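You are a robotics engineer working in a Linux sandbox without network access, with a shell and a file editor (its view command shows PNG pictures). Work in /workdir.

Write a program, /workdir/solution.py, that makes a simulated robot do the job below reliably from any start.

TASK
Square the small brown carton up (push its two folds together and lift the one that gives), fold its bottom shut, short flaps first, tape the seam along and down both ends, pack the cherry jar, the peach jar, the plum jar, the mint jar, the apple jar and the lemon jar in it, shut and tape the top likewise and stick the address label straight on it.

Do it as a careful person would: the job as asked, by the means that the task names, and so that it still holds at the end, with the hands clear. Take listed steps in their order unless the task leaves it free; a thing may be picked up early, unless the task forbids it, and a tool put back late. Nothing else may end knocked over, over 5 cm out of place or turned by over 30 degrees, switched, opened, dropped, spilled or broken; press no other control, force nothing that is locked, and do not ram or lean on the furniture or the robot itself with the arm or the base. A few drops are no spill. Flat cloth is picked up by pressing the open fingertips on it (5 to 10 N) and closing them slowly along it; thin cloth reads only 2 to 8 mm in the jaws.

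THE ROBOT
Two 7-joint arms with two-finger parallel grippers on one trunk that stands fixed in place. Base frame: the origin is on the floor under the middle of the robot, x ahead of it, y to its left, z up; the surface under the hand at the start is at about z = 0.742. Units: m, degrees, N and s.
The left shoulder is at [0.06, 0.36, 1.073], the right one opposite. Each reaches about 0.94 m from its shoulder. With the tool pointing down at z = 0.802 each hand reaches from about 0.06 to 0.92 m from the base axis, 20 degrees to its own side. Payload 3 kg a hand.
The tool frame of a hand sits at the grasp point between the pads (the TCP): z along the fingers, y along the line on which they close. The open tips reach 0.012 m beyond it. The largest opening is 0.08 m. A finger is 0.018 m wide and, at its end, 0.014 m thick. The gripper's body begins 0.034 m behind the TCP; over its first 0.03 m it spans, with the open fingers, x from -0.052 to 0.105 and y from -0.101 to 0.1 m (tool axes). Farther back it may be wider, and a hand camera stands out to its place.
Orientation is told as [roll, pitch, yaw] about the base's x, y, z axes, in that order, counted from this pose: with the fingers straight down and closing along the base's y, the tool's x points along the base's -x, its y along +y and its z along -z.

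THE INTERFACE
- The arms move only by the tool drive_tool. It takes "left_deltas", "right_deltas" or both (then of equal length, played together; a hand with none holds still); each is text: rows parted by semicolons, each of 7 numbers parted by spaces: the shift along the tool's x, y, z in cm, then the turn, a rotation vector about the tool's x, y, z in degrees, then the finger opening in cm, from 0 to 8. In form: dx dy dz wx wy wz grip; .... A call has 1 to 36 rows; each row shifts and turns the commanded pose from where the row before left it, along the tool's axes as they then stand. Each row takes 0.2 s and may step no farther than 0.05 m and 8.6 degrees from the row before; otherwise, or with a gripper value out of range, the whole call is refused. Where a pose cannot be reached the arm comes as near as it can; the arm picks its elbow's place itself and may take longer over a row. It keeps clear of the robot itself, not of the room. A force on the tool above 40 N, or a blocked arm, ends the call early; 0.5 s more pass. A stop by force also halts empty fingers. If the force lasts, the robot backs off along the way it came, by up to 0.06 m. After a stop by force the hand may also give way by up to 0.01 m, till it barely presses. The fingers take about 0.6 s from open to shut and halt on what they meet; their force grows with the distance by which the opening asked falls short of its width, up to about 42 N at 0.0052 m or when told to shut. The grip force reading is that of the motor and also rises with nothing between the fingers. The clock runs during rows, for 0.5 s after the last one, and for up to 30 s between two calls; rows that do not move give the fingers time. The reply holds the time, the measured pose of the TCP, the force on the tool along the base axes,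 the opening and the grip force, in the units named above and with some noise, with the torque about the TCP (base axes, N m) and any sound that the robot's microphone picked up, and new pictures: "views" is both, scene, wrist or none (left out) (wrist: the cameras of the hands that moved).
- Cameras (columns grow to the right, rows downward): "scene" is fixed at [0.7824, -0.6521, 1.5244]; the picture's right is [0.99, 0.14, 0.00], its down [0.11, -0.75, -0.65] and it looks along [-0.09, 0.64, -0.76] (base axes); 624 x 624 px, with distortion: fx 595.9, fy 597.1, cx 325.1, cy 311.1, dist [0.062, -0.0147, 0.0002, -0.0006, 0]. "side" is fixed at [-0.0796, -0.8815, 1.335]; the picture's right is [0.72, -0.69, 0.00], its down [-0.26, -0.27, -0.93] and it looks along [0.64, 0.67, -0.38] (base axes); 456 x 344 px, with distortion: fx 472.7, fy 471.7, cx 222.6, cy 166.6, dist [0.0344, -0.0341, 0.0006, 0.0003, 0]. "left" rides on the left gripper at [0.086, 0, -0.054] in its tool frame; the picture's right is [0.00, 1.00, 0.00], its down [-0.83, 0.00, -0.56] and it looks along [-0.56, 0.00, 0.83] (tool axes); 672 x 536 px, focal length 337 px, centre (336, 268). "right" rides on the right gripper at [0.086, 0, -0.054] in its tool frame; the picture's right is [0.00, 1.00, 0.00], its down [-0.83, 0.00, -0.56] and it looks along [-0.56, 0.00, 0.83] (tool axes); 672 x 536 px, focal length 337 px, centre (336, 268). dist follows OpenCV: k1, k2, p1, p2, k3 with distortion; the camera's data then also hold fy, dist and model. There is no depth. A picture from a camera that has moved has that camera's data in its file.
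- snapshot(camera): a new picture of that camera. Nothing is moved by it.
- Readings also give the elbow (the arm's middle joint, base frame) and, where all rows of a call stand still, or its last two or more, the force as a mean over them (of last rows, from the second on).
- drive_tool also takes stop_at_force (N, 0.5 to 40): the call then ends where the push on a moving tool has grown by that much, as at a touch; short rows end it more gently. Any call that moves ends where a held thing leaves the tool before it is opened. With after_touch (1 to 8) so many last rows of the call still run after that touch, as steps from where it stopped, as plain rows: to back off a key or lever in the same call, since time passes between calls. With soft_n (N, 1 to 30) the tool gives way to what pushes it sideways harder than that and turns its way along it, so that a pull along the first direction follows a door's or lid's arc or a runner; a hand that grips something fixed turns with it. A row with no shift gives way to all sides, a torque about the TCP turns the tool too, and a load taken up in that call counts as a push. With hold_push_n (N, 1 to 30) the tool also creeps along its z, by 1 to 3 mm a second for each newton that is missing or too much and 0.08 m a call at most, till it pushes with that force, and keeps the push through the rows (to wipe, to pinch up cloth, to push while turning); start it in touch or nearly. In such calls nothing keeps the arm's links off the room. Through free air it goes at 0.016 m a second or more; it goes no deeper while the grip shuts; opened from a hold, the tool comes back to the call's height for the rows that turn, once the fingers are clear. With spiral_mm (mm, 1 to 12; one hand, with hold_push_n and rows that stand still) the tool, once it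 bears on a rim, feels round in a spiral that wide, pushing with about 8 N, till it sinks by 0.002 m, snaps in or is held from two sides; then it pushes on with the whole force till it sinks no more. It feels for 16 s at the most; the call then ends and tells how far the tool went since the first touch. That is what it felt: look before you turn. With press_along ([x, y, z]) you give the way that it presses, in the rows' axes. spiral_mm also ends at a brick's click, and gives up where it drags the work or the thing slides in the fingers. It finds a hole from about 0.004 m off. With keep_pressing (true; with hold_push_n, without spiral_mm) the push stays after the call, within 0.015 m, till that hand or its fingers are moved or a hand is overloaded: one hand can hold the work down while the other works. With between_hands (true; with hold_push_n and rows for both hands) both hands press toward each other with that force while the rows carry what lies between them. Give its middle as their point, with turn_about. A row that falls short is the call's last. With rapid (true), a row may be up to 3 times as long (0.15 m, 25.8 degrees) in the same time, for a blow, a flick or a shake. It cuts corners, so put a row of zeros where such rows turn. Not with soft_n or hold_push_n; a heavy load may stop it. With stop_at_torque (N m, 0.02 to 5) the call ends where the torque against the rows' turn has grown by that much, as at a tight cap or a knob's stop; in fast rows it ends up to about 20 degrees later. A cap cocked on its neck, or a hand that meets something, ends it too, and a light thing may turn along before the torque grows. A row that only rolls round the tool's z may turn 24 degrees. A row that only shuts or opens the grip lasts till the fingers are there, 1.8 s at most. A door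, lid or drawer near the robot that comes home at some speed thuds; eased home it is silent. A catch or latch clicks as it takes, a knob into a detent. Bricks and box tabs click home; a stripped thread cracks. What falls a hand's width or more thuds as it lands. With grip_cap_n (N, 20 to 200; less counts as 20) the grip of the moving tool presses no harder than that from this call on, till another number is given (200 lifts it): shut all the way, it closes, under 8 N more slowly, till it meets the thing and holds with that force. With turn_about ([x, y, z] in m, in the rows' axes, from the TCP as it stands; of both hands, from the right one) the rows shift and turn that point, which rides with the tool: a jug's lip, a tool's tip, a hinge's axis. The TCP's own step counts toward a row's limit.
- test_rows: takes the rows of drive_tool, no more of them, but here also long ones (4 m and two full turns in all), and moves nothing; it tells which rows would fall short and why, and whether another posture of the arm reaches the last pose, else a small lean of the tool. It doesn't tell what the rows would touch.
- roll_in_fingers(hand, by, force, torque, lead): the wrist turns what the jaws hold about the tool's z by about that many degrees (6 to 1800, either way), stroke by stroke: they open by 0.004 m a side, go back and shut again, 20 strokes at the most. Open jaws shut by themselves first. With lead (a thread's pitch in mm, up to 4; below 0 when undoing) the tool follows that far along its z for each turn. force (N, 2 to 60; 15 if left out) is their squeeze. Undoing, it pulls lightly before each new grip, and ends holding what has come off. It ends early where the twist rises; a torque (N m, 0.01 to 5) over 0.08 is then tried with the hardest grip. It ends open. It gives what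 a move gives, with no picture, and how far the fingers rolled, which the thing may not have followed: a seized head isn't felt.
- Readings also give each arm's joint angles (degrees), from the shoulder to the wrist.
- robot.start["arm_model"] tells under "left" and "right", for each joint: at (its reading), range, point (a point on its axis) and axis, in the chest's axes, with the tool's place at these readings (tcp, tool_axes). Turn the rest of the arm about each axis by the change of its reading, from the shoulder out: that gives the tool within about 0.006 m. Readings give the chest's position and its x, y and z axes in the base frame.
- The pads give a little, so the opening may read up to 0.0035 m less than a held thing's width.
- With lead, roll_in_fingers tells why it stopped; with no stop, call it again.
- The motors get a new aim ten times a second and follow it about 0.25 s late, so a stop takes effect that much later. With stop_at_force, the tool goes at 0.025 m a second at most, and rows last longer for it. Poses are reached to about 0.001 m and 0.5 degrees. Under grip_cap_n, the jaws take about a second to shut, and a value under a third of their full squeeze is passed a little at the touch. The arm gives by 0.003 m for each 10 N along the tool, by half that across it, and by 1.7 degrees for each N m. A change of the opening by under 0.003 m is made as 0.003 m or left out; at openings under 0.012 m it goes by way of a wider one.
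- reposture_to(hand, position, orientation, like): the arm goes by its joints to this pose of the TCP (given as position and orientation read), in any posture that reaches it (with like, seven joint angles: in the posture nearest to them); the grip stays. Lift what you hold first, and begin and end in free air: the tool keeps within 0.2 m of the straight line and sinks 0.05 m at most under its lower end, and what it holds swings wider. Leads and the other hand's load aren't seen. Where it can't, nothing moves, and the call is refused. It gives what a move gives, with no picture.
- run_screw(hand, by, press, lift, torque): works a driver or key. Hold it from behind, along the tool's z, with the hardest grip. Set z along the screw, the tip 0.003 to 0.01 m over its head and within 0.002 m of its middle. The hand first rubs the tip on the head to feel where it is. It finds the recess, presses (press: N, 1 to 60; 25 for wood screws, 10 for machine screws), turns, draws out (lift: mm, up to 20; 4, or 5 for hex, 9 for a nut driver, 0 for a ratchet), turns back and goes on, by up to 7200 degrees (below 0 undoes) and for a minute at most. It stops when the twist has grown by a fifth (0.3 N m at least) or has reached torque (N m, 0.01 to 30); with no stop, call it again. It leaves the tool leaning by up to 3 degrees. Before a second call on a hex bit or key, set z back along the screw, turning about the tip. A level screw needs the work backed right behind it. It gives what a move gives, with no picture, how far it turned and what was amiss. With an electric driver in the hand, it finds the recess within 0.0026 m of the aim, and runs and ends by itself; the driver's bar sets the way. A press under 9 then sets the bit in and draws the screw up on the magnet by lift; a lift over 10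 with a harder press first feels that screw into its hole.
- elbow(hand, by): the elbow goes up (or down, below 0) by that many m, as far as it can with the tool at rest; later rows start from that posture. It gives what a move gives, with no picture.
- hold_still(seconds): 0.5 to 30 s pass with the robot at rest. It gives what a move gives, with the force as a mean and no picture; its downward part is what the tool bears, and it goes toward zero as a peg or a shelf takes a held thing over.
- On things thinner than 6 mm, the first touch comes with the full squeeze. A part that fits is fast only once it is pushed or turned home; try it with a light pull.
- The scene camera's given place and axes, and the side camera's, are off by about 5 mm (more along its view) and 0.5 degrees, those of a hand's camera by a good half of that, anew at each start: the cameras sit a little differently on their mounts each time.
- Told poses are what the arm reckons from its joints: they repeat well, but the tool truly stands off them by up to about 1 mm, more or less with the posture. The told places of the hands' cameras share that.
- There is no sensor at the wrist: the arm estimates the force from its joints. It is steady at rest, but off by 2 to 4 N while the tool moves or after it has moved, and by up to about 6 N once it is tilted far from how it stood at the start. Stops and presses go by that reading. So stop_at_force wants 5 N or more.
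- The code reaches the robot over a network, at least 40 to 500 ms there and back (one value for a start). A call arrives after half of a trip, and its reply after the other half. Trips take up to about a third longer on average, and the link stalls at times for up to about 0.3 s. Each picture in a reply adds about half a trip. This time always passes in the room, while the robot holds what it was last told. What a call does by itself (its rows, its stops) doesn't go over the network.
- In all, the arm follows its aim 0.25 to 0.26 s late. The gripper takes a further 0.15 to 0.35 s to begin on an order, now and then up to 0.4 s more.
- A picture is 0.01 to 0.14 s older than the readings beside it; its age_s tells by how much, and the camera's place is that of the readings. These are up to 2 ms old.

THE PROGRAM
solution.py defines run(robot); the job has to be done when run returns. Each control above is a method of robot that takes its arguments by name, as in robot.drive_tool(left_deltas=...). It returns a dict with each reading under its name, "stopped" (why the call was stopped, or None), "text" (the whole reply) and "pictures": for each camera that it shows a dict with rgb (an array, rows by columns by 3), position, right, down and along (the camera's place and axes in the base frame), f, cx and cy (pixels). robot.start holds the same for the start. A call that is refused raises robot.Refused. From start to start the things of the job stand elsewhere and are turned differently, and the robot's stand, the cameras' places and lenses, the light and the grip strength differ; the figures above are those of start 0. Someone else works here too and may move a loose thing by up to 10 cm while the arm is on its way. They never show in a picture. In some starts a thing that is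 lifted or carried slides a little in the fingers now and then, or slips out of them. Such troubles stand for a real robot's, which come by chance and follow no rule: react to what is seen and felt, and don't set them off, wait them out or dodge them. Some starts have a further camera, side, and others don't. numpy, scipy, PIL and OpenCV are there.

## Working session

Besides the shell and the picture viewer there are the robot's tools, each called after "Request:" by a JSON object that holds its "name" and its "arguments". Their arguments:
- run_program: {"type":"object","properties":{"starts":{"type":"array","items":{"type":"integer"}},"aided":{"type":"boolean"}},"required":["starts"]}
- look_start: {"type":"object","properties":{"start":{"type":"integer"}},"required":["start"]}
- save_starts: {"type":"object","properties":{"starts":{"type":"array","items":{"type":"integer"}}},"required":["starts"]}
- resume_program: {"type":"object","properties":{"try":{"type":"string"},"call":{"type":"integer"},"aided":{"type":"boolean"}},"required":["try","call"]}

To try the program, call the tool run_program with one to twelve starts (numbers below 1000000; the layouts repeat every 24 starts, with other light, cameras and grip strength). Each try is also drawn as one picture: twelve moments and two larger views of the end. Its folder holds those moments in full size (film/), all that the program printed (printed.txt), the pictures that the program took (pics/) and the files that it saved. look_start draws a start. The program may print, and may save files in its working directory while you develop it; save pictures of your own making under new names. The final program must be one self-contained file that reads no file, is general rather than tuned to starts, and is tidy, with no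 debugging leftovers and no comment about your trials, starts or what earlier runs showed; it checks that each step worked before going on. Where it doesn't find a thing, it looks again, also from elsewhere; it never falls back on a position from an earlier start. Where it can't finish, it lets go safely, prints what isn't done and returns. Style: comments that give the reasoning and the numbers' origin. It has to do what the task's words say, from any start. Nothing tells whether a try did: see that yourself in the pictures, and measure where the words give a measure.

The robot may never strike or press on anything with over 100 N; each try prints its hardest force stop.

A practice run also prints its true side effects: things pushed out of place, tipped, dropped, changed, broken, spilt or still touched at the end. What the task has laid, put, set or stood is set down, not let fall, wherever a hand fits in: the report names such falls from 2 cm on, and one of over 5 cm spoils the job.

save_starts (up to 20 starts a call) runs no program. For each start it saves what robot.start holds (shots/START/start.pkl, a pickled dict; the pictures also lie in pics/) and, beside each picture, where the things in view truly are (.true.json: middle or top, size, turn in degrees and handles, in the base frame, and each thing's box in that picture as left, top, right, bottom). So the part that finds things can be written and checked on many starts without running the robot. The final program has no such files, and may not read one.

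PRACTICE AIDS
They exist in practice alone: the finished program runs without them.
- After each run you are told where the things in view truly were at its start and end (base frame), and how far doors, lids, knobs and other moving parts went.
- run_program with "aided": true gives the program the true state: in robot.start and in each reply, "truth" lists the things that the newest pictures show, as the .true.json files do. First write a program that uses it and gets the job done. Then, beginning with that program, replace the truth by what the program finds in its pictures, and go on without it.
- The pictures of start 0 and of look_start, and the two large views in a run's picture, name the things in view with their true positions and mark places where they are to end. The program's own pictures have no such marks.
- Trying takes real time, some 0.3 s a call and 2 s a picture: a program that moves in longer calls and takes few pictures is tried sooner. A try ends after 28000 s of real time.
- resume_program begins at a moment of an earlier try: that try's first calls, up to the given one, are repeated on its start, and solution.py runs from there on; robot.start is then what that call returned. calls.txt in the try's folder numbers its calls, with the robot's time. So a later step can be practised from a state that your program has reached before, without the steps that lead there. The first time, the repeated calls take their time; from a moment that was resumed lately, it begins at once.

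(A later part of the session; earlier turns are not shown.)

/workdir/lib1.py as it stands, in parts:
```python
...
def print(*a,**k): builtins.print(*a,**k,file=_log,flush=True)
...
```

```bash
cd /workdir && cat src/b_see.py
```

```text
# ---------------------------------------------------------------- seeing

class View:
    """A hand camera's picture. Pixels that show the robot's hands are NaN."""

    def __init__(self, hand, picture, hiding, mount):
        self.hand, self.focal = hand, picture["f"]
        self.centre = vec(picture["cx"], picture["cy"])
        self.told_place = np.array(picture["position"], float)
        self.told_axes = np.column_stack([picture["right"], picture["down"], picture["along"]])
        self.remount(mount)
        self.rgb = picture["rgb"].astype(np.float32)
        hidden = np.zeros(self.rgb.shape[:2], np.uint8)
        for corners in hiding:
            corners = corners[(corners - self.place) @ self.axes[:, 2] > 0.02]
            if len(corners) > 2:
                cv2.fillConvexPoly(hidden, cv2.convexHull(self.pixels(corners).astype(np.int32)), 1)
        self.rgb[hidden > 0] = np.nan

    def remount(self, mount):
        """mount: how the camera truly sits against its told place, a shift and a turn in its own axes."""
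        self.place = self.told_place + self.told_axes @ mount[:3]
        self.axes = self.told_axes @ Rotation.from_rotvec(mount[3:], degrees=True).as_matrix()

    def pixels(self, points):
        rays = (points - self.place) @ self.axes
        return self.centre + self.focal * rays[..., :2] / np.maximum(rays[..., 2:], 1e-3)

    def cast(self, pixel, z):
        ray = self.axes @ np.append((pixel - self.centre) / self.focal, 1.0)
        return self.place + ray * (z - self.place[2]) / ray[2]

    def colours(self, points):
        """The colours seen at a two-dimensional array of points."""
        uv = np.clip(self.pixels(points), -9, 9999).astype(np.float32)
        return cv2.remap(self.rgb, uv, None, cv2.INTER_LINEAR, borderValue=(np.nan,) * 3)


def level_grid(middle, reach, z, step):
    xs, ys = (np.arange(c - r, c + r, step) for c, r in zip(middle, np.broadcast_to(reach, 2)))
    return np.stack([*np.meshgrid(xs, ys, indexing="ij"), np.full((len(xs), len(ys)), z)], -1)


def circle(radius, count):
    angles = np.arange(count) * 360 / count
    return radius * np.column_stack([cos(angles), sin(angles), 0 * angles])


# Each of these rises where the named thing begins, whatever the exposure and the colour cast.

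def cardness(rgb):
    """Card is brighter and yellower than wood, and yellower than glare."""
    return (2 * rgb[..., 1] - 0.7 * rgb[..., 0] - rgb[..., 2]) / 60


def redness(rgb):
    return 4 * (rgb[..., 0] + rgb[..., 2] - 2 * rgb[..., 1]) / (rgb.sum(-1) + 60)


def greyness(rgb):
    """Grey paper against reddish wood."""
    return (2 * rgb[..., 1] - 1.4 * rgb[..., 0]) / 60


def whiteness(rgb):
    return rgb.min(-1) / 100


CORNERS = ((1, -1), (1, 1), (-1, 1), (-1, -1))  # of a rectangle, anticlockwise


def edge(start, end, count=20):
    """Points along a straight edge with their outward direction, for an outline run anticlockwise."""
    start, end = np.array(start, float), np.array(end, float)
    shares = (np.arange(count) + 1) / (count + 1)
    outward = np.cross(end - start, Z)
    return np.array([(start + (end - start) * s, outward / norm(outward)) for s in shares])


def search_outline(views, outline, feature, z, middle, reach, headings, step=0.003):
    """The pose (x, y, heading) near the middle at which the outline best follows the pictures' edges."""
    half = int(norm(outline[:, 0, :2]).max() / step) + 2
    grid = level_grid(middle, np.add(reach, half * step), z, step)
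    layers, scores = np.round(outline[:, 0, 2] / 0.015), [0] * len(headings)
    for layer in set(layers):  # the pictures are laid on each height that the outline has
        part = outline[layers == layer]
        slopes = np.zeros((2, *grid.shape[:2]), np.float32)
        for view in views:
            level = cv2.GaussianBlur(feature(view.colours(grid + part[:, 0, 2].mean() * Z)), (0, 0), 1.2)
            slope = np.nan_to_num(np.gradient(level))
            # Saturated, so that a long faint edge counts for more than a short glaring one.
            slopes += slope / (np.hypot(*slope) + 0.05)
        for (index, heading), axis in product(enumerate(headings), range(2)):
            points, outward = (part @ turn(Z, heading).T).transpose(1, 0, 2)
            kernel = np.zeros((2 * half + 1,) * 2, np.float32)
            np.add.at(kernel, tuple(np.round(points[:, :2] / step).astype(int).T + half), -outward[:, axis])
            scores[index] += cv2.filter2D(slopes[axis], -1, kernel)[half:-half, half:-half]
    index, i, j = np.unravel_index(np.argmax(scores), np.shape(scores))
    return vec(*grid[i + half, j + half, :2], headings[index])


def fit_outline(views, shape, feature, z, guess, spread):
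    """Moves an outline onto the nearest edges in the pictures.

    guess holds x, y, heading and then the arguments of shape; spread is how far each may be off.
    Returns the fitted values and the share of the visible outline that lies on an edge.
    """
    def placed(values):
        frame, outline = Frame(*values[:3], z), shape(*values[3:])
        return frame.world(outline[:, 0]), outline[:, 1] @ frame.axes.T

    guess, spread = np.array(guess, float), np.array(spread, float)
    values, share = guess, 0.0
    for reach in (0.012, 0.006, 0.004):
        points, outward = placed(values)
        offsets = np.arange(-reach - 0.002, reach + 0.00201, 0.0005)
        sideways = np.cross(Z, outward)
        found, visible = [], 0
        for view in views:
            lines = points[:, None] + outward[:, None] * offsets[:, None]
            level = sum(feature(view.colours(lines + sideways[:, None] * s)) for s in (-0.002, 0, 0.002)) / 3
            level = cv2.blur(np.nan_to_num(level, nan=1e4), (3, 1))
            fall = level[:, :-6] - level[:, 6:]  # over 3 mm, which spans a blurred edge
            seen = level.max(1) < 100
            peak = (fall * (1 - 0.4 * (offsets[3:-3] / reach) ** 2)).argmax(1)
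            usable = seen & (fall.max(1) > 0.08)
            pixel = view.pixels(points + outward * offsets[3:-3][peak, None])
            tangent = view.pixels(points + sideways * 0.001) - view.pixels(points)
            across = tangent[:, ::-1] * (1, -1) / norm(tangent)[:, None]
            # Scaled so that the misses come out in metres at the thing.
            across *= ((points - view.place) @ view.axes[:, 2] / view.focal)[:, None]
            found.append((view, usable, pixel, across))
            visible += seen.sum()

        def misses(trial):
            moved = placed(trial)[0]
            return np.concatenate([((v.pixels(moved) - p) * a).sum(1)[u] for v, u, p, a in found])

        def cost(trial):
            return np.append(misses(trial) / (reach / 6), (trial - guess) / spread)

        values = least_squares(cost, values, loss="cauchy", x_scale=spread, max_nfev=15).x
        # An outline that is mostly hidden cannot reach a good share.
        share = (abs(misses(values)) < 0.002).sum() / max(visible, 0.45 * len(points))
    return values, share


def ring_depth(view, middles, radius=LID_RING):
    """How much darker than the white on both sides the ring is, in blue, at 24 places round each middle."""
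    blue = [view.colours(middles[:, None] + circle(radius + d, 24))[..., 2] for d in (-0.003, 0, 0.0026)]
    return (blue[0] + blue[2]) / 2 - blue[1], np.minimum(blue[0], blue[2]) - blue[1]


def find_lids(view, middle, reach, z=TABLE + JAR_H):
    """Upright jars in one picture: a list of (pixel of the lid's middle, its ring's tint)."""
    step = 0.0015
    grid = level_grid(middle, reach, z, step)
    blue = view.colours(grid)[..., 2]

    def shifted(offset):
        shift = np.float32([[1, 0, -offset[1] / step], [0, 1, -offset[0] / step]])
        return cv2.warpAffine(blue, shift, blue.shape[::-1], borderValue=np.nan)

    # A lid is a white disc with a dark ring, brighter than what lies round it.
    score = 0
    for way in circle(1.0, 16):
        inner, ring, outer, beyond = (shifted(way * r) for r in (0.011, LID_RING, 0.0172, 0.025))
        score = score + np.tanh(((inner + outer) / 2 - ring) / 8) + 0.6 * np.tanh((inner - beyond) / 25)
    score = np.nan_to_num(score / 16)
    lids = []
    while score.max() > 0.8 and len(lids) < 12:
        i, j = np.unravel_index(score.argmax(), score.shape)
        score[max(i - 20, 0):i + 21, max(j - 20, 0):j + 21] = 0
        near = level_grid(grid[i, j, :2], 0.0024, z, 0.0002).reshape(-1, 3)
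        depth, clear = ring_depth(view, near)
        k = np.nan_to_num(np.sqrt(np.maximum(depth, 0)).mean(1)).argmax()
        white, ring = (view.colours(near[k] + circle(r, 24)[None])[0] for r in (0.0105, LID_RING))
        white = np.percentile(white, 70, 0)
        ringed = (clear[k] > -2).mean() > 0.55 and (depth[k] > 2).mean() > 0.8
        if ringed and white.min() > max(70, 0.68 * white.max()) and depth[k].mean() > 5:
            lids.append((view.pixels(near[k]), 1 - np.median(ring, 0) / white))
    return lids


# Direction of the light that each lid's ring takes away (red, green, blue), in the task's order.
JAR_TINTS = {"cherry": (0.36, 0.67, 0.65), "peach": (0.14, 0.40, 0.91), "plum": (0.53, 0.63, 0.57),
             "mint": (0.60, 0.33, 0.72), "apple": (0.42, 0.59, 0.69), "lemon": (0.09, 0.17, 0.98)}


def gather_lids(views, middle, reach):
    """Groups the lids of several pictures by place: one list of (view, pixel, tint) for each jar."""
    groups = []
    for view in views:
        for pixel, tint in find_lids(view, middle, reach):
            place = view.cast(pixel, TABLE + JAR_H)
            same = [group for group in groups if norm(lid_place(group) - place) < 0.02]
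            if same:
                same[0].append((view, pixel, tint))
            else:
                groups.append([(view, pixel, tint)])
    return groups


def lid_place(group):
    places = np.array([view.cast(pixel, TABLE + JAR_H) for view, pixel, _ in group])
    ranges = norm(places - [view.place for view, _, _ in group])
    return np.average(places, 0, ranges ** -4)  # near, steep views are much the better ones


def name_jars(groups, names, places=None):
    """Gives each name the group whose ring has the best fitting tint, and which is near its old place."""
    if not groups or not names:
        return {}
    tints = np.array([sum(tint for _, _, tint in group) for group in groups])
    cost = norm((tints / norm(tints)[:, None])[None] - np.array([JAR_TINTS[name] for name in names])[:, None])
    cost += [0.5 / len(group) for group in groups]  # a lid that one picture alone shows may be none
    if places:
        cost += [[norm(lid_place(group) - places[name]) > 0.13 for group in groups] for name in names]
    return {names[row]: groups[column] for row, column in zip(*linear_sum_assignment(cost))}


def fit_mounts(groups):
    """How each hand camera truly sits: a lid must come out at the same place from every side."""
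    spread = np.repeat([0.002, 0.25], 3)  # the told mounts are off by about 3 mm and 0.3 degrees in all

    def cost(values):
        mounts = dict(zip(HANDS, values.reshape(2, 6) * spread))
        misses = []
        for group in groups:
            for view, _, _ in group:
                view.remount(mounts[view.hand])
            place = lid_place(group)
            misses += [(view.pixels(place) - pixel) / 0.5 for view, pixel, _ in group]
        return np.concatenate([values, *misses])

    values = least_squares(cost, np.zeros(12), loss="soft_l1", f_scale=2.0).x
    return dict(zip(HANDS, values.reshape(2, 6) * spread))


# The flat carton's frame has its origin midway between the folds, with the bottom flaps toward -a.
FOLD = 0.18                            # from there to each fold
FLAT_DEPTH = WALL_H / 2 + FLAP + 0.0005  # and to the long flaps' edges


def lying_outline(angle=2.0):
    """The upper layer of the lying carton, opened by this angle: a level long wall and a sloping short one."""
    a, n = FLAT_DEPTH, FOLD - CARD
    short = a - np.interp(angle, [2, 10], [0, 0.0035])  # when flat, the longer flap shows from underneath
    low, high = 0.004, 0.0045 + 2 * HALF_W * sin(angle)
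    right = -n + 2 * HALF_W * (1 - cos(angle))
    ridge = right + 2 * HALF_L - 0.008
    return np.vstack([edge((a, n, low), (-a, n, low), 30), edge((-a, right, high), (a, right, high), 30),
                      edge((-a, ridge, high), (-a, right, high)), edge((a, right, high), (a, ridge, high)),
                      edge((-short, n, low), (-short, ridge, high), 14), edge((short, ridge, high), (short, n, low), 14)])


def top_outline(left=90.0, right=90.0, skew=0.0):
    """The long flaps of a standing carton, about their creases. 90 is shut, 0 upright, -90 spread out."""
    edges = []
    for side, angle in ((1, left), (-1, right)):
        crease = vec(side * HALF_W * sin(skew), side * HALF_W * cos(skew), 0)
        rim = crease + FLAP * vec(0, -side * sin(angle), cos(angle))
        inner, outer = (rim, crease + side * Y * CARD / 2) if angle > 0 else (crease, rim)
        end = side * X * (HALF_L - CARD / 2)
        corners = [inner + end, outer + end, outer - end, inner - end]
        edges += [edge(corners[i], corners[i + 1], count=count) for i, count in enumerate((12, 24, 12))]
    return np.vstack(edges)


def rim_outline(lean=0.0, skew=0.0):
    """The edges of the four open flaps. The short ones stand upright, the long ones lean outward."""
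    corners = [vec(a * HALF_L + n * HALF_W * sin(skew), n * HALF_W * cos(skew), FLAP) for a, n in CORNERS]
    shifts = [FLAP * vec(0, n * sin(lean), cos(lean) - 1) * abs(n) for n in (-1, 0, 1, 0)]
    return np.vstack([edge(corners[i - 1] + shift, corners[i] + shift) for i, shift in enumerate(shifts)])


# The tape gun lies on its side. Its frame has a along the handle and its origin at the handle's mid height.
GUN_Z = TABLE + 0.029
GUN_HUB, GUN_ROLLER, ROLLER_R = vec(0.129, 0.028, 0.026), vec(0.235, -0.032, 0), 0.0115


def gun_outline(half_width=0.012):
    """The red parts. The handle is tall, so it looks wider from the side."""
    ways, w = circle(1.0, 30), half_width
    return np.vstack([edge((-0.055, -w, 0), (0.045, -w, 0), count=16), edge((0.045, w, 0), (-0.055, w, 0), count=16),
                      edge((-0.058, w, 0.006), (-0.058, -w, 0.006), count=10),
                      np.stack([GUN_HUB + 0.036 * ways, ways], 1)])


def hub_rim(view):
    """How far the held gun's red hub reaches along a fan of rays in the picture. It is 3 cm from the camera."""
    angles, lengths = np.arange(-10, 40, 6), np.arange(0, 620, 2)
    rays = (0, 140) + lengths[:, None] * np.column_stack([cos(angles), sin(angles)])[:, None]
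    red = redness(cv2.remap(view.rgb, rays.astype(np.float32), None, cv2.INTER_LINEAR))
    return lengths[(red < 0).argmax(1)]  # the yellow tape begins there


def tape_contrast(views, box, places):
    """How much more amber than the card beside it the carton's middle line is at places (a, h)."""
    ns = vec(-0.046, -0.04, 0.04, 0.046, -0.012, -0.004, 0.004, 0.012)
    points = box.world(np.array([[(a, n, h) for n in ns] for a, h in places]))
    rgb = np.array([view.colours(points) for view in views])
    amber = (rgb[..., 0] - rgb[..., 2]) / (rgb[..., 0] + rgb[..., 2] + 20)
    return np.nanmax(np.nanmean(amber[..., 4:], 2) - np.nanmean(amber[..., :4], 2), 0)  # one view is free of glare


def label_outline():
    corners = [(a * LABEL_L / 2, n * LABEL_W / 2, 0) for a, n in CORNERS]
    return np.vstack([edge(corners[i - 1], corners[i], count=15) for i in range(4)])


# The leaflet leans back on a stand. Its frame has its origin at the middle of its foot.
LEAFLET_HALF, LEAFLET_SLOPE = 0.21, 0.63


def leaflet_outline():
    w, top = LEAFLET_HALF, vec(LEAFLET_SLOPE, 0, 1) * 0.025
    return np.vstack([edge((0, w, 0), (0, -w, 0), 60), edge((0, -w, 0), top - w * Y, 12), edge(top + w * Y, (0, w, 0), 12)])


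def table_edges(views, middle):
    """x of the table's front edge and y of its right and left ends, found outward from the y middle."""
    step = 0.002
    grid = level_grid((0.65, middle), (0.2, 0.75), TABLE, step)
    rgb = np.array([view.colours(grid) for view in views])
    wood = np.nanmax((rgb[..., 0] - rgb[..., 2]) / (rgb[..., 0] + rgb[..., 2] + 20), 0)  # one view is free of glare
    # The wall and the next table are not brown; things on the table hide only part of a line across it.
    brown = np.nanpercentile(wood[len(wood) // 3:], 60, 0)
    plain = np.flatnonzero(cv2.blur(np.nan_to_num(brown), (1, 9))[:, 0] < 0.6 * np.nanmedian(brown))
    ys = grid[0, :, 1]
    right = max(ys[plain][ys[plain] < middle - 0.3], default=ys[0])
    left = min(ys[plain][ys[plain] > middle + 0.3], default=ys[-1])
    # The floor is wooden too, but darker.
    light = np.log(rgb.sum(-1) + 30)[:, :, (ys > right) & (ys < left)]
    rise = np.nan_to_num(np.nanmedian(light[:, 4:] - light[:, :-4], (0, 2)))
    return grid[rise.argmax() + 2, 0, 0], right, left


def locate(views, shape, feature, z, near, reach, swing, extra=(), extra_spread=()):
    """A thing within reach and swing of the pose near: its Frame, its shape's values, the fit's share."""
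    headings = near[2] + np.arange(-swing, swing + 0.1, 3)
    starts = (search_outline(views, shape(*extra), feature, z, near[:2], reach, headings), near)
    values, share = max((fit_outline(views, shape, feature, z, [*start, *extra], [0.01, 0.01, 4, *extra_spread])
                         for start in starts), key=lambda fit: fit[1])
    return Frame(*values[:3], z), values[3:], share
```

```bash
cd /workdir && cat devtail.py; cat mk; cat fake.py; cat ed.py; nproc
```

```text
# ================================================================ DEV
import sys, pickle, os, traceback, glob
np.set_printoptions(precision=4, suppress=True, linewidth=250)
_log = open("log.txt", "w")
def log(*a): print(*a, file=_log, flush=True)
def _pack(o):
    if isinstance(o, Frame): return ("F", *o.pose, o.origin[2])
    if isinstance(o, Pose): return ("P", o.place, o.axes, o.grip)
    if isinstance(o, dict): return {k: _pack(v) for k, v in o.items() if k not in ("robot", "pictures", "truth", "arms", "room")}
    return o
def _unpack(o):
    if isinstance(o, tuple) and o and isinstance(o[0], str): return {"F": Frame, "P": Pose}[o[0]](*o[1:])
    if isinstance(o, dict): return {k: _unpack(v) for k, v in o.items()}
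    return o
def _where():
    f = sys._getframe(2); out = []
    while f and len(out) < 2:
        if isinstance(f.f_locals.get("self"), Job) and f.f_code.co_name[0] != "<": out.append("%s:%d" % (f.f_code.co_name, f.f_lineno))
        f = f.f_back
    return " ".join(out[:1])
class Proxy:
    def __init__(s, r): s.r, s.start, s.Refused, s.n, s.T, s.job, s.hist = r, r.start, r.Refused, 0, {}, None, []; s.truth(r.start)
    def truth(s, rep):
        for t in rep.get("truth", []): s.T[t["name"].replace("small brown ", "")] = dict(t, n=s.n)
    def __getattr__(s, name):
        def call(**k):
            s.n += 1; w = _where(); rep = getattr(s.r, name)(**k); s.truth(rep)
            if name == "snapshot":
                if k["camera"] in HANDS: s.hist.append((s.n, k["camera"], {a: b for a, b in s.job.arms.reply.items() if a not in ("pictures", "truth")}, dict(s.T)))
                return rep
            hands = [k["hand"]] if "hand" in k else [h for h in HANDS if h + "_deltas" in k]
            line = "%d %s %s" % (s.n, w, "RP" if name == "reposture_to" else "")
            for h in hands:
                p = np.array(rep[h + "_position"]); lag = (p - (np.array(k["position"]) if "position" in k else s.job.arms.aim[h].place)) * 1000
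                line += " |%s %.3f,%.3f,%.3f lag %.1f,%.1f,%.1f F %.0f,%.0f,%.0f g%.1f q%s" % (h[0], *p, *lag, *rep[h + "_wrist_force"], rep[h + "_opening"] * 1000, ",".join("%.0f" % q for q in rep[h + "_joint angles"]))
            if "left" in hands and abs(rep["left_opening"] - 0.022) < 0.003 and "position" not in k:
                from_ = s.job.arms.reply; s.job.arms.reply = rep; A = s.job.arms; line += " ROL %.1f,%.1f,%.1f T%.2f" % (*(A.lag("left", ROLLER) @ s.job.box.axes * 1000), np.dot(rep["left_torque"], s.job.box.left)); A.reply = from_
            log(line, *[l for l in rep["text"].split("\n") if "heard" in l or "short by" in l], "STOP " + rep["stopped"] if rep["stopped"] else "")
            if TRACE and TRACE in w: log("       ", s.state())
            return rep
        return call
    def state(s, snap=True):
        if not s.T: return ""
        if snap: s.snapshot(camera="scene")
        T = s.T; out = "TRUTH"
        if "carton left wall" in T and "carton right wall" in T:
            l, r = (np.array(T["carton %s wall" % k]["centre"]) for k in ("left", "right")); c = (l + r) / 2
            out += " box %.4f %.4f %.4f psi %.1f age %d" % (*c, (np.degrees(np.arctan2(*(l - r)[1::-1])) + 90) % 180 - 90, s.n - min(T["carton %s wall" % k]["n"] for k in ("left", "right")))
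        if "carton" in T: out += " ctn %s y%s t%s" % (T["carton"]["centre"], T["carton"]["yaw"], T["carton"]["tilt"])
        if TRACE and "red tape gun" in T: g = T["red tape gun"]; return out.split("age")[0] + "GUN %s %s y%s t%s age %d" % (g["centre"], g["handles"][0], g["yaw"], g["tilt"], s.n - g["n"])
        out += " " + " ".join("".join(w[:2] for w in k.split()[1:3]) + " %.0f" % t["now"] for k, t in T.items() if "now" in t and t["n"] > s.n - 4)
        return out
    def things(s):
        return " ".join("%s %s%s" % (k[:5], ",".join("%.3f" % v for v in t.get("handles", [t["centre"]])[0]), " y%s t%s" % (t["yaw"], t["tilt"]) if "jar" not in k or t["tilt"] > 2 else "") for k, t in s.T.items() if "carton" not in k and "feeder" not in k and "yaw" in t)
_locate = locate
def locate(views, shape, *a, **k):
    F, extra, share = _locate(views, shape, *a, **k)
    log("  LOC %s %s %.4f %.4f %.1f" % (_where(), shape.__name__, *F.pose), np.round(extra, 3 if "gun" in shape.__name__ else 1), "share %.2f" % share)
    if "top" in shape.__name__ or "lying" in shape.__name__: log("     ", PROXY.state(PROXY.n > 8))
    return F, extra, share
_hub, _tc = hub_rim, tape_contrast
def hub_rim(v): r = _hub(v); log("  HUB", r); return r
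def tape_contrast(*a): r = _tc(*a); log("  TAPE", np.round(r * 100)); return r
_notice = Room.notice_jars
def _notice2(self, *a, **k):
    seen = _notice(self, *a, **k)
    log("  JARS", *["%s %s" % (n[:3], ",".join("%.1f" % v for v in (self.jars[n][:2] - PROXY.T[n + " jar"]["centre"][:2]) * 1000) if n + " jar" in PROXY.T else self.jars[n][:2]) for n in seen])
    return seen
Room.notice_jars = _notice2
def run(robot):
    global PROXY
    P = PROXY = Proxy(robot); first = 0
    if RESUME:
        cks = [(pickle.load(open("/workdir/runs/%s/ck%d.pkl" % r, "rb")), r) for r in RESUME]
        ck, (src, first) = min(cks, key=lambda c: sum(norm(np.subtract(c[0]["arms"]["reply"][h + "_position"], robot.start[h + "_position"])) for h in HANDS) + 1e-4 * abs(c[0]["arms"]["reply"]["clock"] - robot.start.get("clock", 0)))
        log("resumed from", src, first); P.n = ck["n"]; P.T = ck["T"]; P.start = ck["arms"]["reply"]
    job = P.job = Job(P)
    if RESUME:
        for o, k in ((job, "job"), (job.arms, "arms"), (job.room, "room")): o.__dict__.update(_unpack(ck[k]))
    try:
        if EXP: exec(EXP, dict(globals(), job=job, arms=job.arms, P=P, src=src if RESUME else None))
        for i, (name, step) in enumerate(job.steps()):
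            if i < first: continue
            pickle.dump(dict(job=_pack(job.__dict__), arms=_pack(job.arms.__dict__), room=_pack(job.room.__dict__), n=P.n, T=P.T), open("ck%d.pkl" % i, "wb"))
            if i > LAST: break
            log("== STEP %d %s (call %d, t %.0f)" % (i, name, P.n, job.arms.reply["clock"]))
            step()
            log("   ", P.state()); log("   ", P.things())
            if i == 0: log("    room", job.room.front, job.room.right, job.room.wall, "work", job.work.pose, "mounts", *job.arms.mounts.values(), "jars", *["%s %s" % (n[:3], p[:2]) for n, p in job.room.jars.items()])
        log("== END OK t %.0f" % job.arms.reply["clock"])
    except (Trouble, robot.Refused) as e:
        log("== TROUBLE", str(e)[:110], [f.name + ":%d" % f.lineno for f in traceback.extract_tb(e.__traceback__)][1:]); log("   ", P.state()); log("   ", P.things())
        if LET_GO: job.let_go()
    except Exception:
        log("== CRASH", traceback.format_exc())
    pickle.dump(P.hist, open("hist.pkl", "wb"))
#!/usr/bin/env python3
"""mk final | mk LAST [folder:step ...]   env: TRACE, LETGO, EXP=file"""
import sys,glob,pickle,os
src=''.join(open(f).read() for f in sorted(glob.glob('/workdir/src/*.py')))
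if sys.argv[1]!='final':
    res=[(a.split(':')[0],int(a.split(':')[1])) for a in sys.argv[2:]]; E=os.environ
    src+=open('/workdir/devtail.py').read()+f'\nLAST={int(sys.argv[1])}\nRESUME={res}\nLET_GO={bool(E.get("LETGO"))}\nTRACE={E.get("TRACE","")!r}\nEXP={open(E["EXP"]).read() if "EXP" in E else ""!r}\n'
    for r in res: print(r,'resume call',pickle.load(open('/workdir/runs/%s/ck%d.pkl'%r,'rb'))['n'])
compile(src,'solution.py','exec'); open('/workdir/solution.py','w').write(src)
"""offline kinematic run of the whole job on a surveyed layout. fake.py [-v] layouts..."""
import sys,os,glob,pickle,numpy as np
import sim
G={'__name__':'sol'}
exec(compile(''.join(open(f).read() for f in sorted(glob.glob('/workdir/src/*.py'))),'sol','exec'),G)
globals().update({k:v for k,v in G.items() if k[0]!='_'})
def unpack(o):
    if isinstance(o,tuple) and o and isinstance(o[0],str): return {"F":Frame,"P":Pose}[o[0]](*o[1:])
    if isinstance(o,dict): return {k:unpack(v) for k,v in o.items()}
    return o
def stack():
    f=sys._getframe(); out=[]
    while f:
        if isinstance(f.f_locals.get('self'),Job) and f.f_code.co_name[0]!='<': out.append(f)
        f=f.f_back
    return out
class F2(sim.Fake):
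    Refused=KeyError
    def measure(s,m):
        st=stack(); names=[f.f_code.co_name for f in st]; s.extra=sim.GUN if s.job.gun_home else None
        super().measure(m); room=s.job.room
        but=[f.f_locals['name'] for f in st if 'name' in f.f_locals]
        for h in s.A:
            L,p,R,_=sim.links(s.A[h],s.q[h]); H=np.vstack(hand_parts(s.g[h]*100)[2 if 'tape' in names or 'take_label' in names else 0:])@R.T+p
            low=L[L[:,2]-L[:,3]<1.0]
            e=min([room.clearance(H,but)]+[room.clearance(l[None,:3],but)-l[3] for l in low])
            m[h[0]+'env']=min(m.get(h[0]+'env',9),e)
    def say(s,m,tag):
        f=stack()[0]; lim=dict(arms=.008,wall=.01,lim=.005,q4=.035,q6=.002,z=.008,env=.003)
        bad=['%s %d'%(k,v*1000) for k,v in m.items() if (k in lim and v<lim[k]) or (k not in lim and k[0] in tag[:2] and v<lim[k[1:]])]
        if bad or 'FAIL' in tag or s.verbose:
            print('  %s:%d'%(f.f_code.co_name,f.f_lineno),tag,*(bad if not s.verbose else ['%s %d'%(k,v*1000) for k,v in m.items() if k in('arms','wall','lenv','renv')]+['!']*bool(bad)+bad),*[h[0]+str(np.round(s.q[h]).astype(int).tolist()).replace(' ','') for h in s.A if h[0] in tag[:2]])
def go(i,verbose=False,steps=range(1,12)):
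    ck=unpack(pickle.load(open(f'/workdir/v/lay{i}.pkl','rb')))
    r=F2(wall=ck['room']['wall'],q={'left':[5,8,0,112,0,50,-85],'right':[15,8,0,112,0,50,-75]}); r.verbose=verbose
    job=r.job=Job(r); job.__dict__.update(ck['job']); job.room.__dict__.update(ck['room']); job.choose_work_place()
    A=job.arms
    A.look=lambda *h,**k:list(h); job.holds_jar=lambda h:True
    job.room.notice_jars=lambda *a,**k:list(job.room.jars)
    def fl(views,angle,spread): job.angle=angle; return True
    job.find_lying=fl; job.find_box=lambda v,f,*a,**k:list(f)
    G['locate']=lambda views,shape,feat,z,near,r,s,extra=(),*a,**k:(Frame(*near,z),list(extra),1.0); G['hub_rim']=lambda *v:np.zeros(3); G['tape_contrast']=lambda *v:np.ones(3)
    def opening(h):
        n=stack()[0].f_code.co_name if stack() else ''
        return {'pinch_flap':0.0034,'grip_gun':0.022}.get(n,r.g[h])
    A.opening=opening
    note=A.note
    def note2(*a,**k): note(*a,**k); A.sounds='rip snap'
    A.note=note2
    def press(hand,d,lag,point=None):
        t=0.012 if lag>0.005 and hand=='left' else 0.005
        A.shift(hand,d*(t+lag)); return t,t+lag
    A.press=press
    pass
    print('LAYOUT',i,'work',job.work.pose.round(3),'flat',job.flat.pose.round(3),'wall %.3f'%job.room.wall,'gun',job.room.gun.pose.round(3),'label',job.room.label.pose.round(3))
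    tj=job.take_jar
    def tj2(h,n,*a):
        o=tj(h,n,*a)
        if abs(o[0])>5: print('   grip',n,o,'yaw %.0f'%yaw_of(h,A.aim[h]),'free %.4f'%job.room.room_for((A.aim[h]-0.02*Z).opened(6.4),[n]))
        return o
    job.take_jar=tj2
    j0=dict(job.room.jars)
    for k,(name,step) in enumerate(job.steps()):
        if k==0 or k>max(steps): continue
        r.verbose=verbose and k in steps
        try: step()
        except Trouble as e: print('  TROUBLE',name,e); break
        if k==1: print('   parked',*['%s %.2f,%.2f>%.2f,%.2f'%(n[:2],*j0[n][:2],*p[:2]) for n,p in job.room.jars.items() if norm(p-j0[n])>0.001])
    return job
if __name__=='__main__':
    a=sys.argv[1:]; v='-v' in a; st=range(1,12)
    for x in a:
        if x.startswith('s'): st=eval('['+x[1:]+']')
    for i in a:
        if i.isdigit(): go(int(i),v,st)
"""ed(file_prefix, old, new): exact unique replace in src"""
import glob
def ed(p,old,new):
    f=glob.glob(f'/workdir/src/{p}*.py')[0] if len(p)<3 else '/workdir/'+p; s=open(f).read()
    assert s.count(old)==1,(s.count(old),old); open(f,'w').write(s.replace(old,new))
2
```

```bash
cd /workdir && ls v/lay*.pkl | wc -l; time (python3 fake.py 0 1 2 3 4 5 6 7 8 9 10 11 > /tmp/f1.txt 2>&1 & python3 fake.py 12 13 14 15 16 17 18 19 20 21 22 23 > /tmp/f2.txt 2>&1; wait); cat /tmp/f1.txt /tmp/f2.txt | cut -c1-170 | grep -v "parked\|grip " | grep -v LAYOUT | sed 's/ [lr]\[.*//' | awk '{print $1,$2,$3}' | sort | uniq -c | sort -k1 -n -r | head -40
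```

```text
24
     24 stand_bottom_up:1185 lr arms
     12 stand_bottom_up:1182 r arms
     12 pinch_flap:1199 r arms
      1 open_by_folds:1134 lr arms
real	3m54.137s
user	7m43.642s
sys	0m0.160s
```

```bash
cd /workdir && grep -h "open_by_folds" /tmp/f1.txt /tmp/f2.txt | cut -c1-150; grep -h "stand_bottom_up:1185" /tmp/f1.txt | head -3 | cut -c1-150; ./mk 5 061_start20:5 061_start14:5
```

```text
  open_by_folds:1134 lr arms 6 l[6,53,-2,86,2,41,-104] r[32,46,2,77,11,46,45]
  stand_bottom_up:1185 lr arms 6 l[44,2,-13,136,41,42,17] r[19,40,3,76,20,80,-8]
  stand_bottom_up:1185 lr arms 6 l[37,2,-7,137,40,42,17] r[20,40,3,75,20,80,-7]
  stand_bottom_up:1185 lr arms 6 l[40,2,-9,136,40,42,17] r[19,40,3,76,20,80,-8]
('061_start20', 5) resume call 151
('061_start14', 5) resume call 161
```

Request:
{"name": "resume_program", "arguments": {"try": "061_start20", "call": 151, "aided": true}}

```text
start 20: the program ran to its end; ended at 420 s after 77 calls; force stops 0; side effects: gift carton back bottom is still touched; gift carton front bottom is still touched; picture: runs/066_start20/film.png
truly, at the start (base frame, m): cherry jar middle [0.628, 0.261, 0.77], turned 161.0 degrees; small brown carton inside top [0.679, 0.086, 0.82], turned -97.0 degrees; peach jar middle [0.729, 0.295, 0.77], turned -90.0 degrees; plum jar middle [0.823, 0.292, 0.77], turned -84.0 degrees; mint jar middle [0.674, -0.364, 0.77], turned 160.0 degrees; apple jar middle [0.633, -0.207, 0.77], turned 70.0 degrees; lemon jar middle [0.755, -0.215, 0.77], turned -62.0 degrees; address label middle [0.757, -0.335, 0.817], turned -90.0 degrees; label feeder middle [0.783, -0.335, 0.779], turned -90.0 degrees; small brown carton left bottom flap middle [0.643, 0.121, 0.75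], turned to 0.0 degrees (shut 90.0, open 0.0); small brown carton front bottom flap middle [0.636, 0.091, 0.744], turned to 0.0 degrees (shut 90.0, open 0.0); small brown carton right wall middle [0.697, -0.098, 0.746], turned to 2.0 degrees (shut 90.0, open 0.0); small brown carton right bottom flap middle [0.618, -0.088, 0.746], turned to -0.0 degrees (shut 90.0, open 0.0); small brown carton back wall middle [0.701, -0.068, 0.753], turned to 178.0 degrees (shut 90.0, open 0.0); small brown carton back bottom flap middle [0.618, -0.058, 0.753], turned to 0.0 degrees (shut 90.0, open 0.0); small brown carton right top flap middle [0.777, -0.107, 0.746], turned to -0.0 degrees (shut 90.0, open 0.0)
truly, at the end (base frame, m): small brown carton middle [0.638, -0.044, 0.863], turned 17.0 degrees; small brown carton inside top [0.615, 0.029, 0.903], turned 17.0 degrees; peach jar middle [0.593, 0.302, 0.77], turned -128.0 degrees; plum jar middle [0.823, 0.292, 0.77], turned -84.0 degrees; mint jar middle [0.674, -0.364, 0.77], turned 160.0 degrees; apple jar middle [0.592, -0.238, 0.77], turned 68.0 degrees; lemon jar middle [0.755, -0.215, 0.77], turned -62.0 degrees; address label middle [0.757, -0.335, 0.817], turned -90.0 degrees; small brown carton front bottom flap middle [0.627, -0.008, 0.909], turned to 90.3 degrees (shut 90.0, open 0.0); small brown carton right bottom flap middle [0.68, 0.049, 0.905], turned to 90.0 degrees (shut 90.0, open 0.0); small brown carton back bottom flap middle [0.602, 0.066, 0.909], turned to 90.3 degrees (shut 90.0, open 0.0); small brown carton left bottom flap middle [0.549, 0.009, 0.905], turned to 90.0 degrees (shut 90.0, open 0.0); small brown carton right wall middle [0.716, 0.061, 0.863], turned to 90.3 degrees (shut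 90.0, open 0.0); small brown carton back wall middle [0.591, 0.102, 0.863], turned to 89.7 degrees (shut 90.0, open 0.0); small brown carton left wall middle [0.512, -0.003, 0.863], turned to 90.3 degrees (shut 90.0, open 0.0); small brown carton right top flap middle [0.716, 0.061, 0.784], turned to 0.8 degrees (shut 90.0, open 0.0)
truly, parts that move: small brown carton left bottom flap turns from 90 (shut) to 0 (open) degrees: 0 at the start, 0 to 90 on the way, 90 at the end; small brown carton front bottom flap turns from 90 (shut) to 0 (open) degrees: 0 at the start, 0 to 90.3 on the way, 90.3 at the end; small brown carton right wall turns from 90 (shut) to 0 (open) degrees: 2 at the start, 2 to 90.3 on the way, 90.3 at the end; small brown carton right bottom flap turns from 90 (shut) to 0 (open) degrees: -0 at the start, -0 to 90 on the way, 90 at the end; small brown carton back wall turns from 90 (shut) to 0 (open) degrees: 178 at the start, 89.7 to 178 on the way, 89.7 at the end; small brown carton back bottom flap turns from 90 (shut) to 0 (open) degrees: 0 at the start, 0 to 90.3 on the way, 90.3 at the end; small brown carton right top flap turns from 90 (shut) to 0 (open) degrees: -0 at the start, -0 to 0.9 on the way, 0.8 at the end; small brown carton left wall turns from 90 (shut) to 0 (open) degrees: 90.3 at the start, 90.3 to 90.3 on the way, 90.3 at the end
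```

```bash
cd /workdir && cat C; cat D; sed 's/ q[-0-9,]*//g' runs/066_start20/log.txt | cut -c1-190
```

```text
#!/bin/bash
# compact log: C RUNDIR FROM_PATTERN [sed range end]
sed -n "/$2/,${3:-\$}p" /workdir/runs/$1/log.txt | grep -v "^    cherr" | sed -E "s/ F [-0-9,]+//g; s/0\.([0-9]{3})/.\1/g; s/^([0-9]+) [a-z_]+:/\1 :/; s/STOP stopped in/STOP/; ${Q:+s/ q[-0-9,]+//g}" | cut -c1-${W:-200}
#!/bin/bash
# D RUNDIR: gun log, terse
grep -v "^    cherr" /workdir/runs/$1/log.txt | sed -E "s/ q[-0-9,]+//g; s/0\.([0-9]{3})/.\1/g; s/^([0-9]+) [a-z_]*:?/\1 /; s/\|l [-0-9.,]+ lag [-0-9.,]+ //; s/TRUTH box//; s/age.*//" | cut -c1-${W:-120}
resumed from 061_start20 5
== STEP 5 tape the bottom (call 151, t 270)
152 grip_gun:1281 RP |l 0.717,0.370,0.981 lag -0.1,0.3,0.3 F 0,-1,-1 g79.9 
154 grip_gun:1281 RP |l 0.725,0.420,0.982 lag -0.2,0.0,0.9 F -1,-1,0 g79.9 
  LOC grip_gun:1283 gun_outline 0.6735 0.4280 -1.0 [0.011] share 0.79
156 grip_gun:1286  |l 0.723,0.427,0.851 lag -0.3,-0.3,0.4 F 0,1,-2 g79.9 
  LOC grip_gun:1287 gun_outline 0.6747 0.4276 -1.2 [0.011] share 0.84
158 grip_gun:1288  |l 0.723,0.427,0.772 lag -0.2,-0.3,0.8 F -0,0,-0 g49.9 
159 grip_gun:1289  |l 0.723,0.427,0.771 lag -0.4,0.1,0.4 F -1,0,0 g22.1 ROL -0.5,-0.2,0.4 T-0.10 
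  HUB [470 458 452 442 434 424 412 398 390]
161 fetch_gun:1306  |l 0.723,0.428,0.791 lag -0.2,0.5,0.1 F 1,1,-6 g22.1 ROL -0.1,0.4,-1.1 T0.52 
162 fetch_gun:1307  |l 0.724,0.427,0.941 lag 0.1,-0.3,0.4 F -0,0,-4 g22.1 ROL -0.2,-0.7,0.3 T0.24 
163 fetch_gun:1308  |l 0.438,0.056,1.153 lag 0.3,0.3,-0.7 F 0,2,-3 g22.1 ROL 2.2,0.8,-0.4 T-0.13 
  HUB [  0   0   0   0 452 408 420 602   0]
165 put_gun_back:1317  |l 0.438,0.056,1.153 lag -0.1,0.3,-0.6 F 2,1,-4 g22.1 ROL -0.0,0.3,-0.6 T-0.12 
166 put_gun_back:1318  |l 0.724,0.428,0.941 lag 0.4,0.5,0.3 F -0,1,-4 g22.1 ROL 0.5,0.2,-0.2 T0.24 
167 put_gun_back:1319  |l 0.724,0.427,0.792 lag 0.3,0.3,0.7 F 2,-0,-3 g22.1 ROL 0.3,0.1,2.0 T0.28 
168 put_gun_back:1320  |l 0.725,0.428,0.774 lag 1.0,1.1,3.5 F 0,1,2 g22.1 ROL 1.5,1.2,5.4 T-0.30 
169 put_gun_back:1321  |l 0.723,0.428,0.775 lag -0.6,0.9,3.8 F 2,-0,-0 g49.9 
170 put_gun_back:1323  |l 0.724,0.428,0.971 lag 0.3,0.6,-0.4 F 1,-0,-1 g49.9 
171 grip_gun:1281 RP |l 0.714,0.376,0.981 lag 0.2,-0.6,0.4 F 2,-1,-0 g49.9 
173 grip_gun:1281 RP |l 0.725,0.427,0.981 lag 0.3,-0.0,-0.2 F 2,-1,-1 g49.9 
  LOC grip_gun:1283 gun_outline 0.6759 0.4273 -1.0 [0.012] share 0.79
175 grip_gun:1286  |l 0.726,0.426,0.851 lag 0.3,0.0,0.1 F 1,-0,1 g79.9 
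  LOC grip_gun:1287 gun_outline 0.6765 0.4275 -1.4 [0.011] share 0.84
177 grip_gun:1288  |l 0.726,0.426,0.771 lag 0.1,-0.2,0.2 F 1,0,1 g49.9 
178 grip_gun:1289  |l 0.726,0.426,0.771 lag -0.3,0.0,-0.4 F 2,2,0 g22.1 ROL -0.5,-0.4,-0.1 T0.19 
  HUB [470 460 454 446 440 430 420 406 390]
180 fetch_gun:1306  |l 0.726,0.426,0.791 lag 0.0,-0.4,0.3 F 1,-0,-7 g22.1 ROL -0.3,-0.8,-1.0 T0.35 
181 fetch_gun:1307  |l 0.725,0.426,0.940 lag -0.6,-0.4,-0.6 F -1,-0,-7 g22.1 ROL -0.9,-0.6,-0.2 T0.24 
182 fetch_gun:1308  |l 0.438,0.056,1.153 lag -0.0,0.2,-0.5 F 1,3,-3 g22.1 ROL 1.8,0.8,-0.2 T-0.03 
  HUB [  0   0   0   0 452 414 420 598   0]
184 put_gun_back:1317  |l 0.438,0.056,1.153 lag 0.1,0.6,-0.9 F 1,2,-4 g22.1 ROL 0.2,0.5,-0.9 T-0.08 
185 put_gun_back:1318  |l 0.726,0.426,0.941 lag 0.5,0.0,-0.2 F 0,-2,-5 g22.1 ROL 0.7,0.3,-2.5 T0.22 
186 put_gun_back:1319  |l 0.727,0.427,0.791 lag 0.8,0.2,0.5 F -1,-0,-2 g22.1 ROL 1.1,0.4,1.3 T-0.11 
187 put_gun_back:1320  |l 0.726,0.426,0.773 lag 0.5,-0.3,2.1 F 0,2,5 g22.1 ROL 0.5,-0.3,3.1 T-0.03 
188 put_gun_back:1321  |l 0.726,0.426,0.773 lag -0.2,-0.1,2.2 F 1,1,0 g49.9 
189 put_gun_back:1323  |l 0.726,0.427,0.971 lag 0.1,0.6,-0.4 F 1,1,0 g49.9 
190 grip_gun:1281 RP |l 0.716,0.376,0.981 lag 0.6,-0.4,-0.2 F 2,1,-2 g49.9 
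192 grip_gun:1281 RP |l 0.727,0.427,0.981 lag 0.7,0.3,-0.2 F 1,-0,-2 g49.9 
  LOC grip_gun:1283 gun_outline 0.6771 0.4253 -1.2 [0.011] share 0.82
194 grip_gun:1286  |l 0.728,0.424,0.851 lag 0.5,-0.1,-0.5 F 0,-1,-0 g79.9 
  LOC grip_gun:1287 gun_outline 0.6781 0.4258 -1.5 [0.011] share 0.84
196 grip_gun:1288  |l 0.728,0.424,0.771 lag 0.6,-0.0,-0.2 F -1,-0,-0 g49.9 
197 grip_gun:1289  |l 0.728,0.424,0.771 lag 0.6,0.2,0.0 F 1,-1,-1 g22.1 ROL 0.9,0.5,0.3 T0.29 
  HUB [470 458 452 444 436 428 416 402 390]
199 fetch_gun:1306  |l 0.728,0.424,0.791 lag 0.5,-0.0,0.3 F -0,0,-6 g22.1 ROL 0.6,0.1,-1.3 T0.36 
200 fetch_gun:1307  |l 0.728,0.424,0.941 lag 0.7,-0.2,-0.3 F 1,-0,-5 g22.1 ROL 0.7,-0.1,-2.8 T0.43 
201 fetch_gun:1308  |l 0.438,0.056,1.153 lag 0.2,0.3,-0.9 F 2,2,-2 g22.1 ROL 0.5,1.1,-0.9 T0.07 
  HUB [  0   0   0   0 452 410 420 602   0]
203 put_gun_back:1317  |l 0.438,0.056,1.153 lag 0.1,0.3,-0.4 F 1,4,-2 g22.1 ROL 0.2,0.3,-0.4 T0.05 
204 put_gun_back:1318  |l 0.728,0.424,0.940 lag 0.4,0.3,-0.8 F 2,-1,-5 g22.1 ROL -0.0,-0.7,-2.2 T0.36 
205 put_gun_back:1319  |l 0.727,0.424,0.791 lag -0.2,-0.2,-0.1 F -0,1,-2 g22.1 ROL -0.6,-0.7,0.0 T-0.11 
206 put_gun_back:1320  |l 0.728,0.424,0.774 lag 0.5,0.1,3.3 F 0,3,1 g22.1 ROL 0.2,-0.7,4.3 T0.21 
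207 put_gun_back:1321  |l 0.728,0.424,0.774 lag 0.7,0.3,2.6 F -1,1,-1 g49.9 
208 put_gun_back:1323  |l 0.727,0.424,0.970 lag -0.4,-0.1,-0.6 F 0,-1,-1 g49.9 
209 grip_gun:1281 RP |l 0.717,0.375,0.981 lag 0.3,0.2,0.2 F 2,0,-1 g49.9 
211 grip_gun:1281 RP |l 0.728,0.424,0.982 lag 0.3,-0.0,0.5 F 2,0,-0 g49.9 
  LOC grip_gun:1283 gun_outline 0.6803 0.4252 -2.1 [0.013] share 0.75
213 grip_gun:1286  |l 0.731,0.423,0.851 lag 0.4,-0.2,-0.4 F 0,-0,-2 g79.9 
  LOC grip_gun:1287 gun_outline 0.6814 0.4244 -2.0 [0.011] share 0.84
215 grip_gun:1288  |l 0.731,0.423,0.770 lag 0.4,-0.1,-0.6 F -0,0,0 g49.9 
216 grip_gun:1289  |l 0.731,0.424,0.771 lag 0.3,0.6,0.1 F 1,-0,-1 g22.1 ROL 0.9,1.2,-0.5 T0.01 
  HUB [472 462 454 446 438 428 416 402 390]
218 fetch_gun:1306  |l 0.730,0.424,0.790 lag -0.2,0.5,-0.6 F 2,0,-5 g22.1 ROL 0.4,1.2,-1.6 T0.54 
219 fetch_gun:1307  |l 0.730,0.424,0.940 lag -0.5,0.5,-0.6 F 1,-0,-5 g22.1 ROL -0.1,1.0,-1.8 T0.34 
220 fetch_gun:1308  |l 0.438,0.056,1.153 lag 0.2,0.5,0.0 F 1,1,-5 g22.1 ROL 2.6,0.5,0.4 T0.10 
  HUB [  0   0   0   0 448 412 420 604   0]
222 put_gun_back:1317  |l 0.438,0.056,1.153 lag 0.4,0.2,-0.2 F 1,2,-4 g22.1 ROL 0.4,-0.0,-0.2 T-0.07 
223 put_gun_back:1318  |l 0.731,0.423,0.940 lag 1.0,-0.2,-0.6 F -0,-0,-4 g22.1 ROL 0.7,-0.9,-1.9 T0.28 
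224 put_gun_back:1319  |l 0.731,0.422,0.792 lag 0.8,-0.9,1.0 F -0,1,-2 g22.1 ROL 0.4,-1.3,2.4 T-0.01 
225 put_gun_back:1320  |l 0.732,0.423,0.774 lag 1.5,-0.6,2.7 F 0,0,2 g22.1 ROL 1.2,-1.2,4.3 T0.07 
226 put_gun_back:1321  |l 0.731,0.423,0.774 lag 0.5,-0.5,3.0 F 0,1,-1 g49.9 
227 put_gun_back:1323  |l 0.731,0.423,0.971 lag 0.7,-0.7,0.1 F 1,1,-2 g49.9 
== TROUBLE the tape gun keeps turning in the fingers ['tape:1405', 'fetch_gun:1312']
    TRUTH box 0.6140 0.0290 0.8630 psi 17.4 age 0 ctn [0.638, -0.044, 0.863] y17.0 t90 lebo 90 frbo 90 riwa 90 ribo 90 bawa 90 babo 90 rito 1 lewa 90
    cherr 0.592,0.232,0.770 peach 0.593,0.302,0.770 plum  0.823,0.292,0.770 mint  0.674,-0.364,0.770 apple 0.592,-0.238,0.770 lemon 0.755,-0.215,0.770 addre 0.757,-0.335,0.817 y-90.0 t0 red 
```

```bash
cd /workdir && ls runs/066_start20/pics | grep left | grep png | head -8; python3 -c "
import cv2,glob,numpy as np
f=sorted(glob.glob('runs/066_start20/pics/*left.png'))
print(len(f))
ims=[cv2.imread(x) for x in f]
idx=[3,4] if len(f)==20 else [4,5]
cv2.imwrite('v/m.png',np.hstack([ims[i] for i in idx]))
"
```

```text
187_left.png
189_left.png
191_left.png
194_left.png
199_left.png
208_left.png
210_left.png
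212_left.png
20
```

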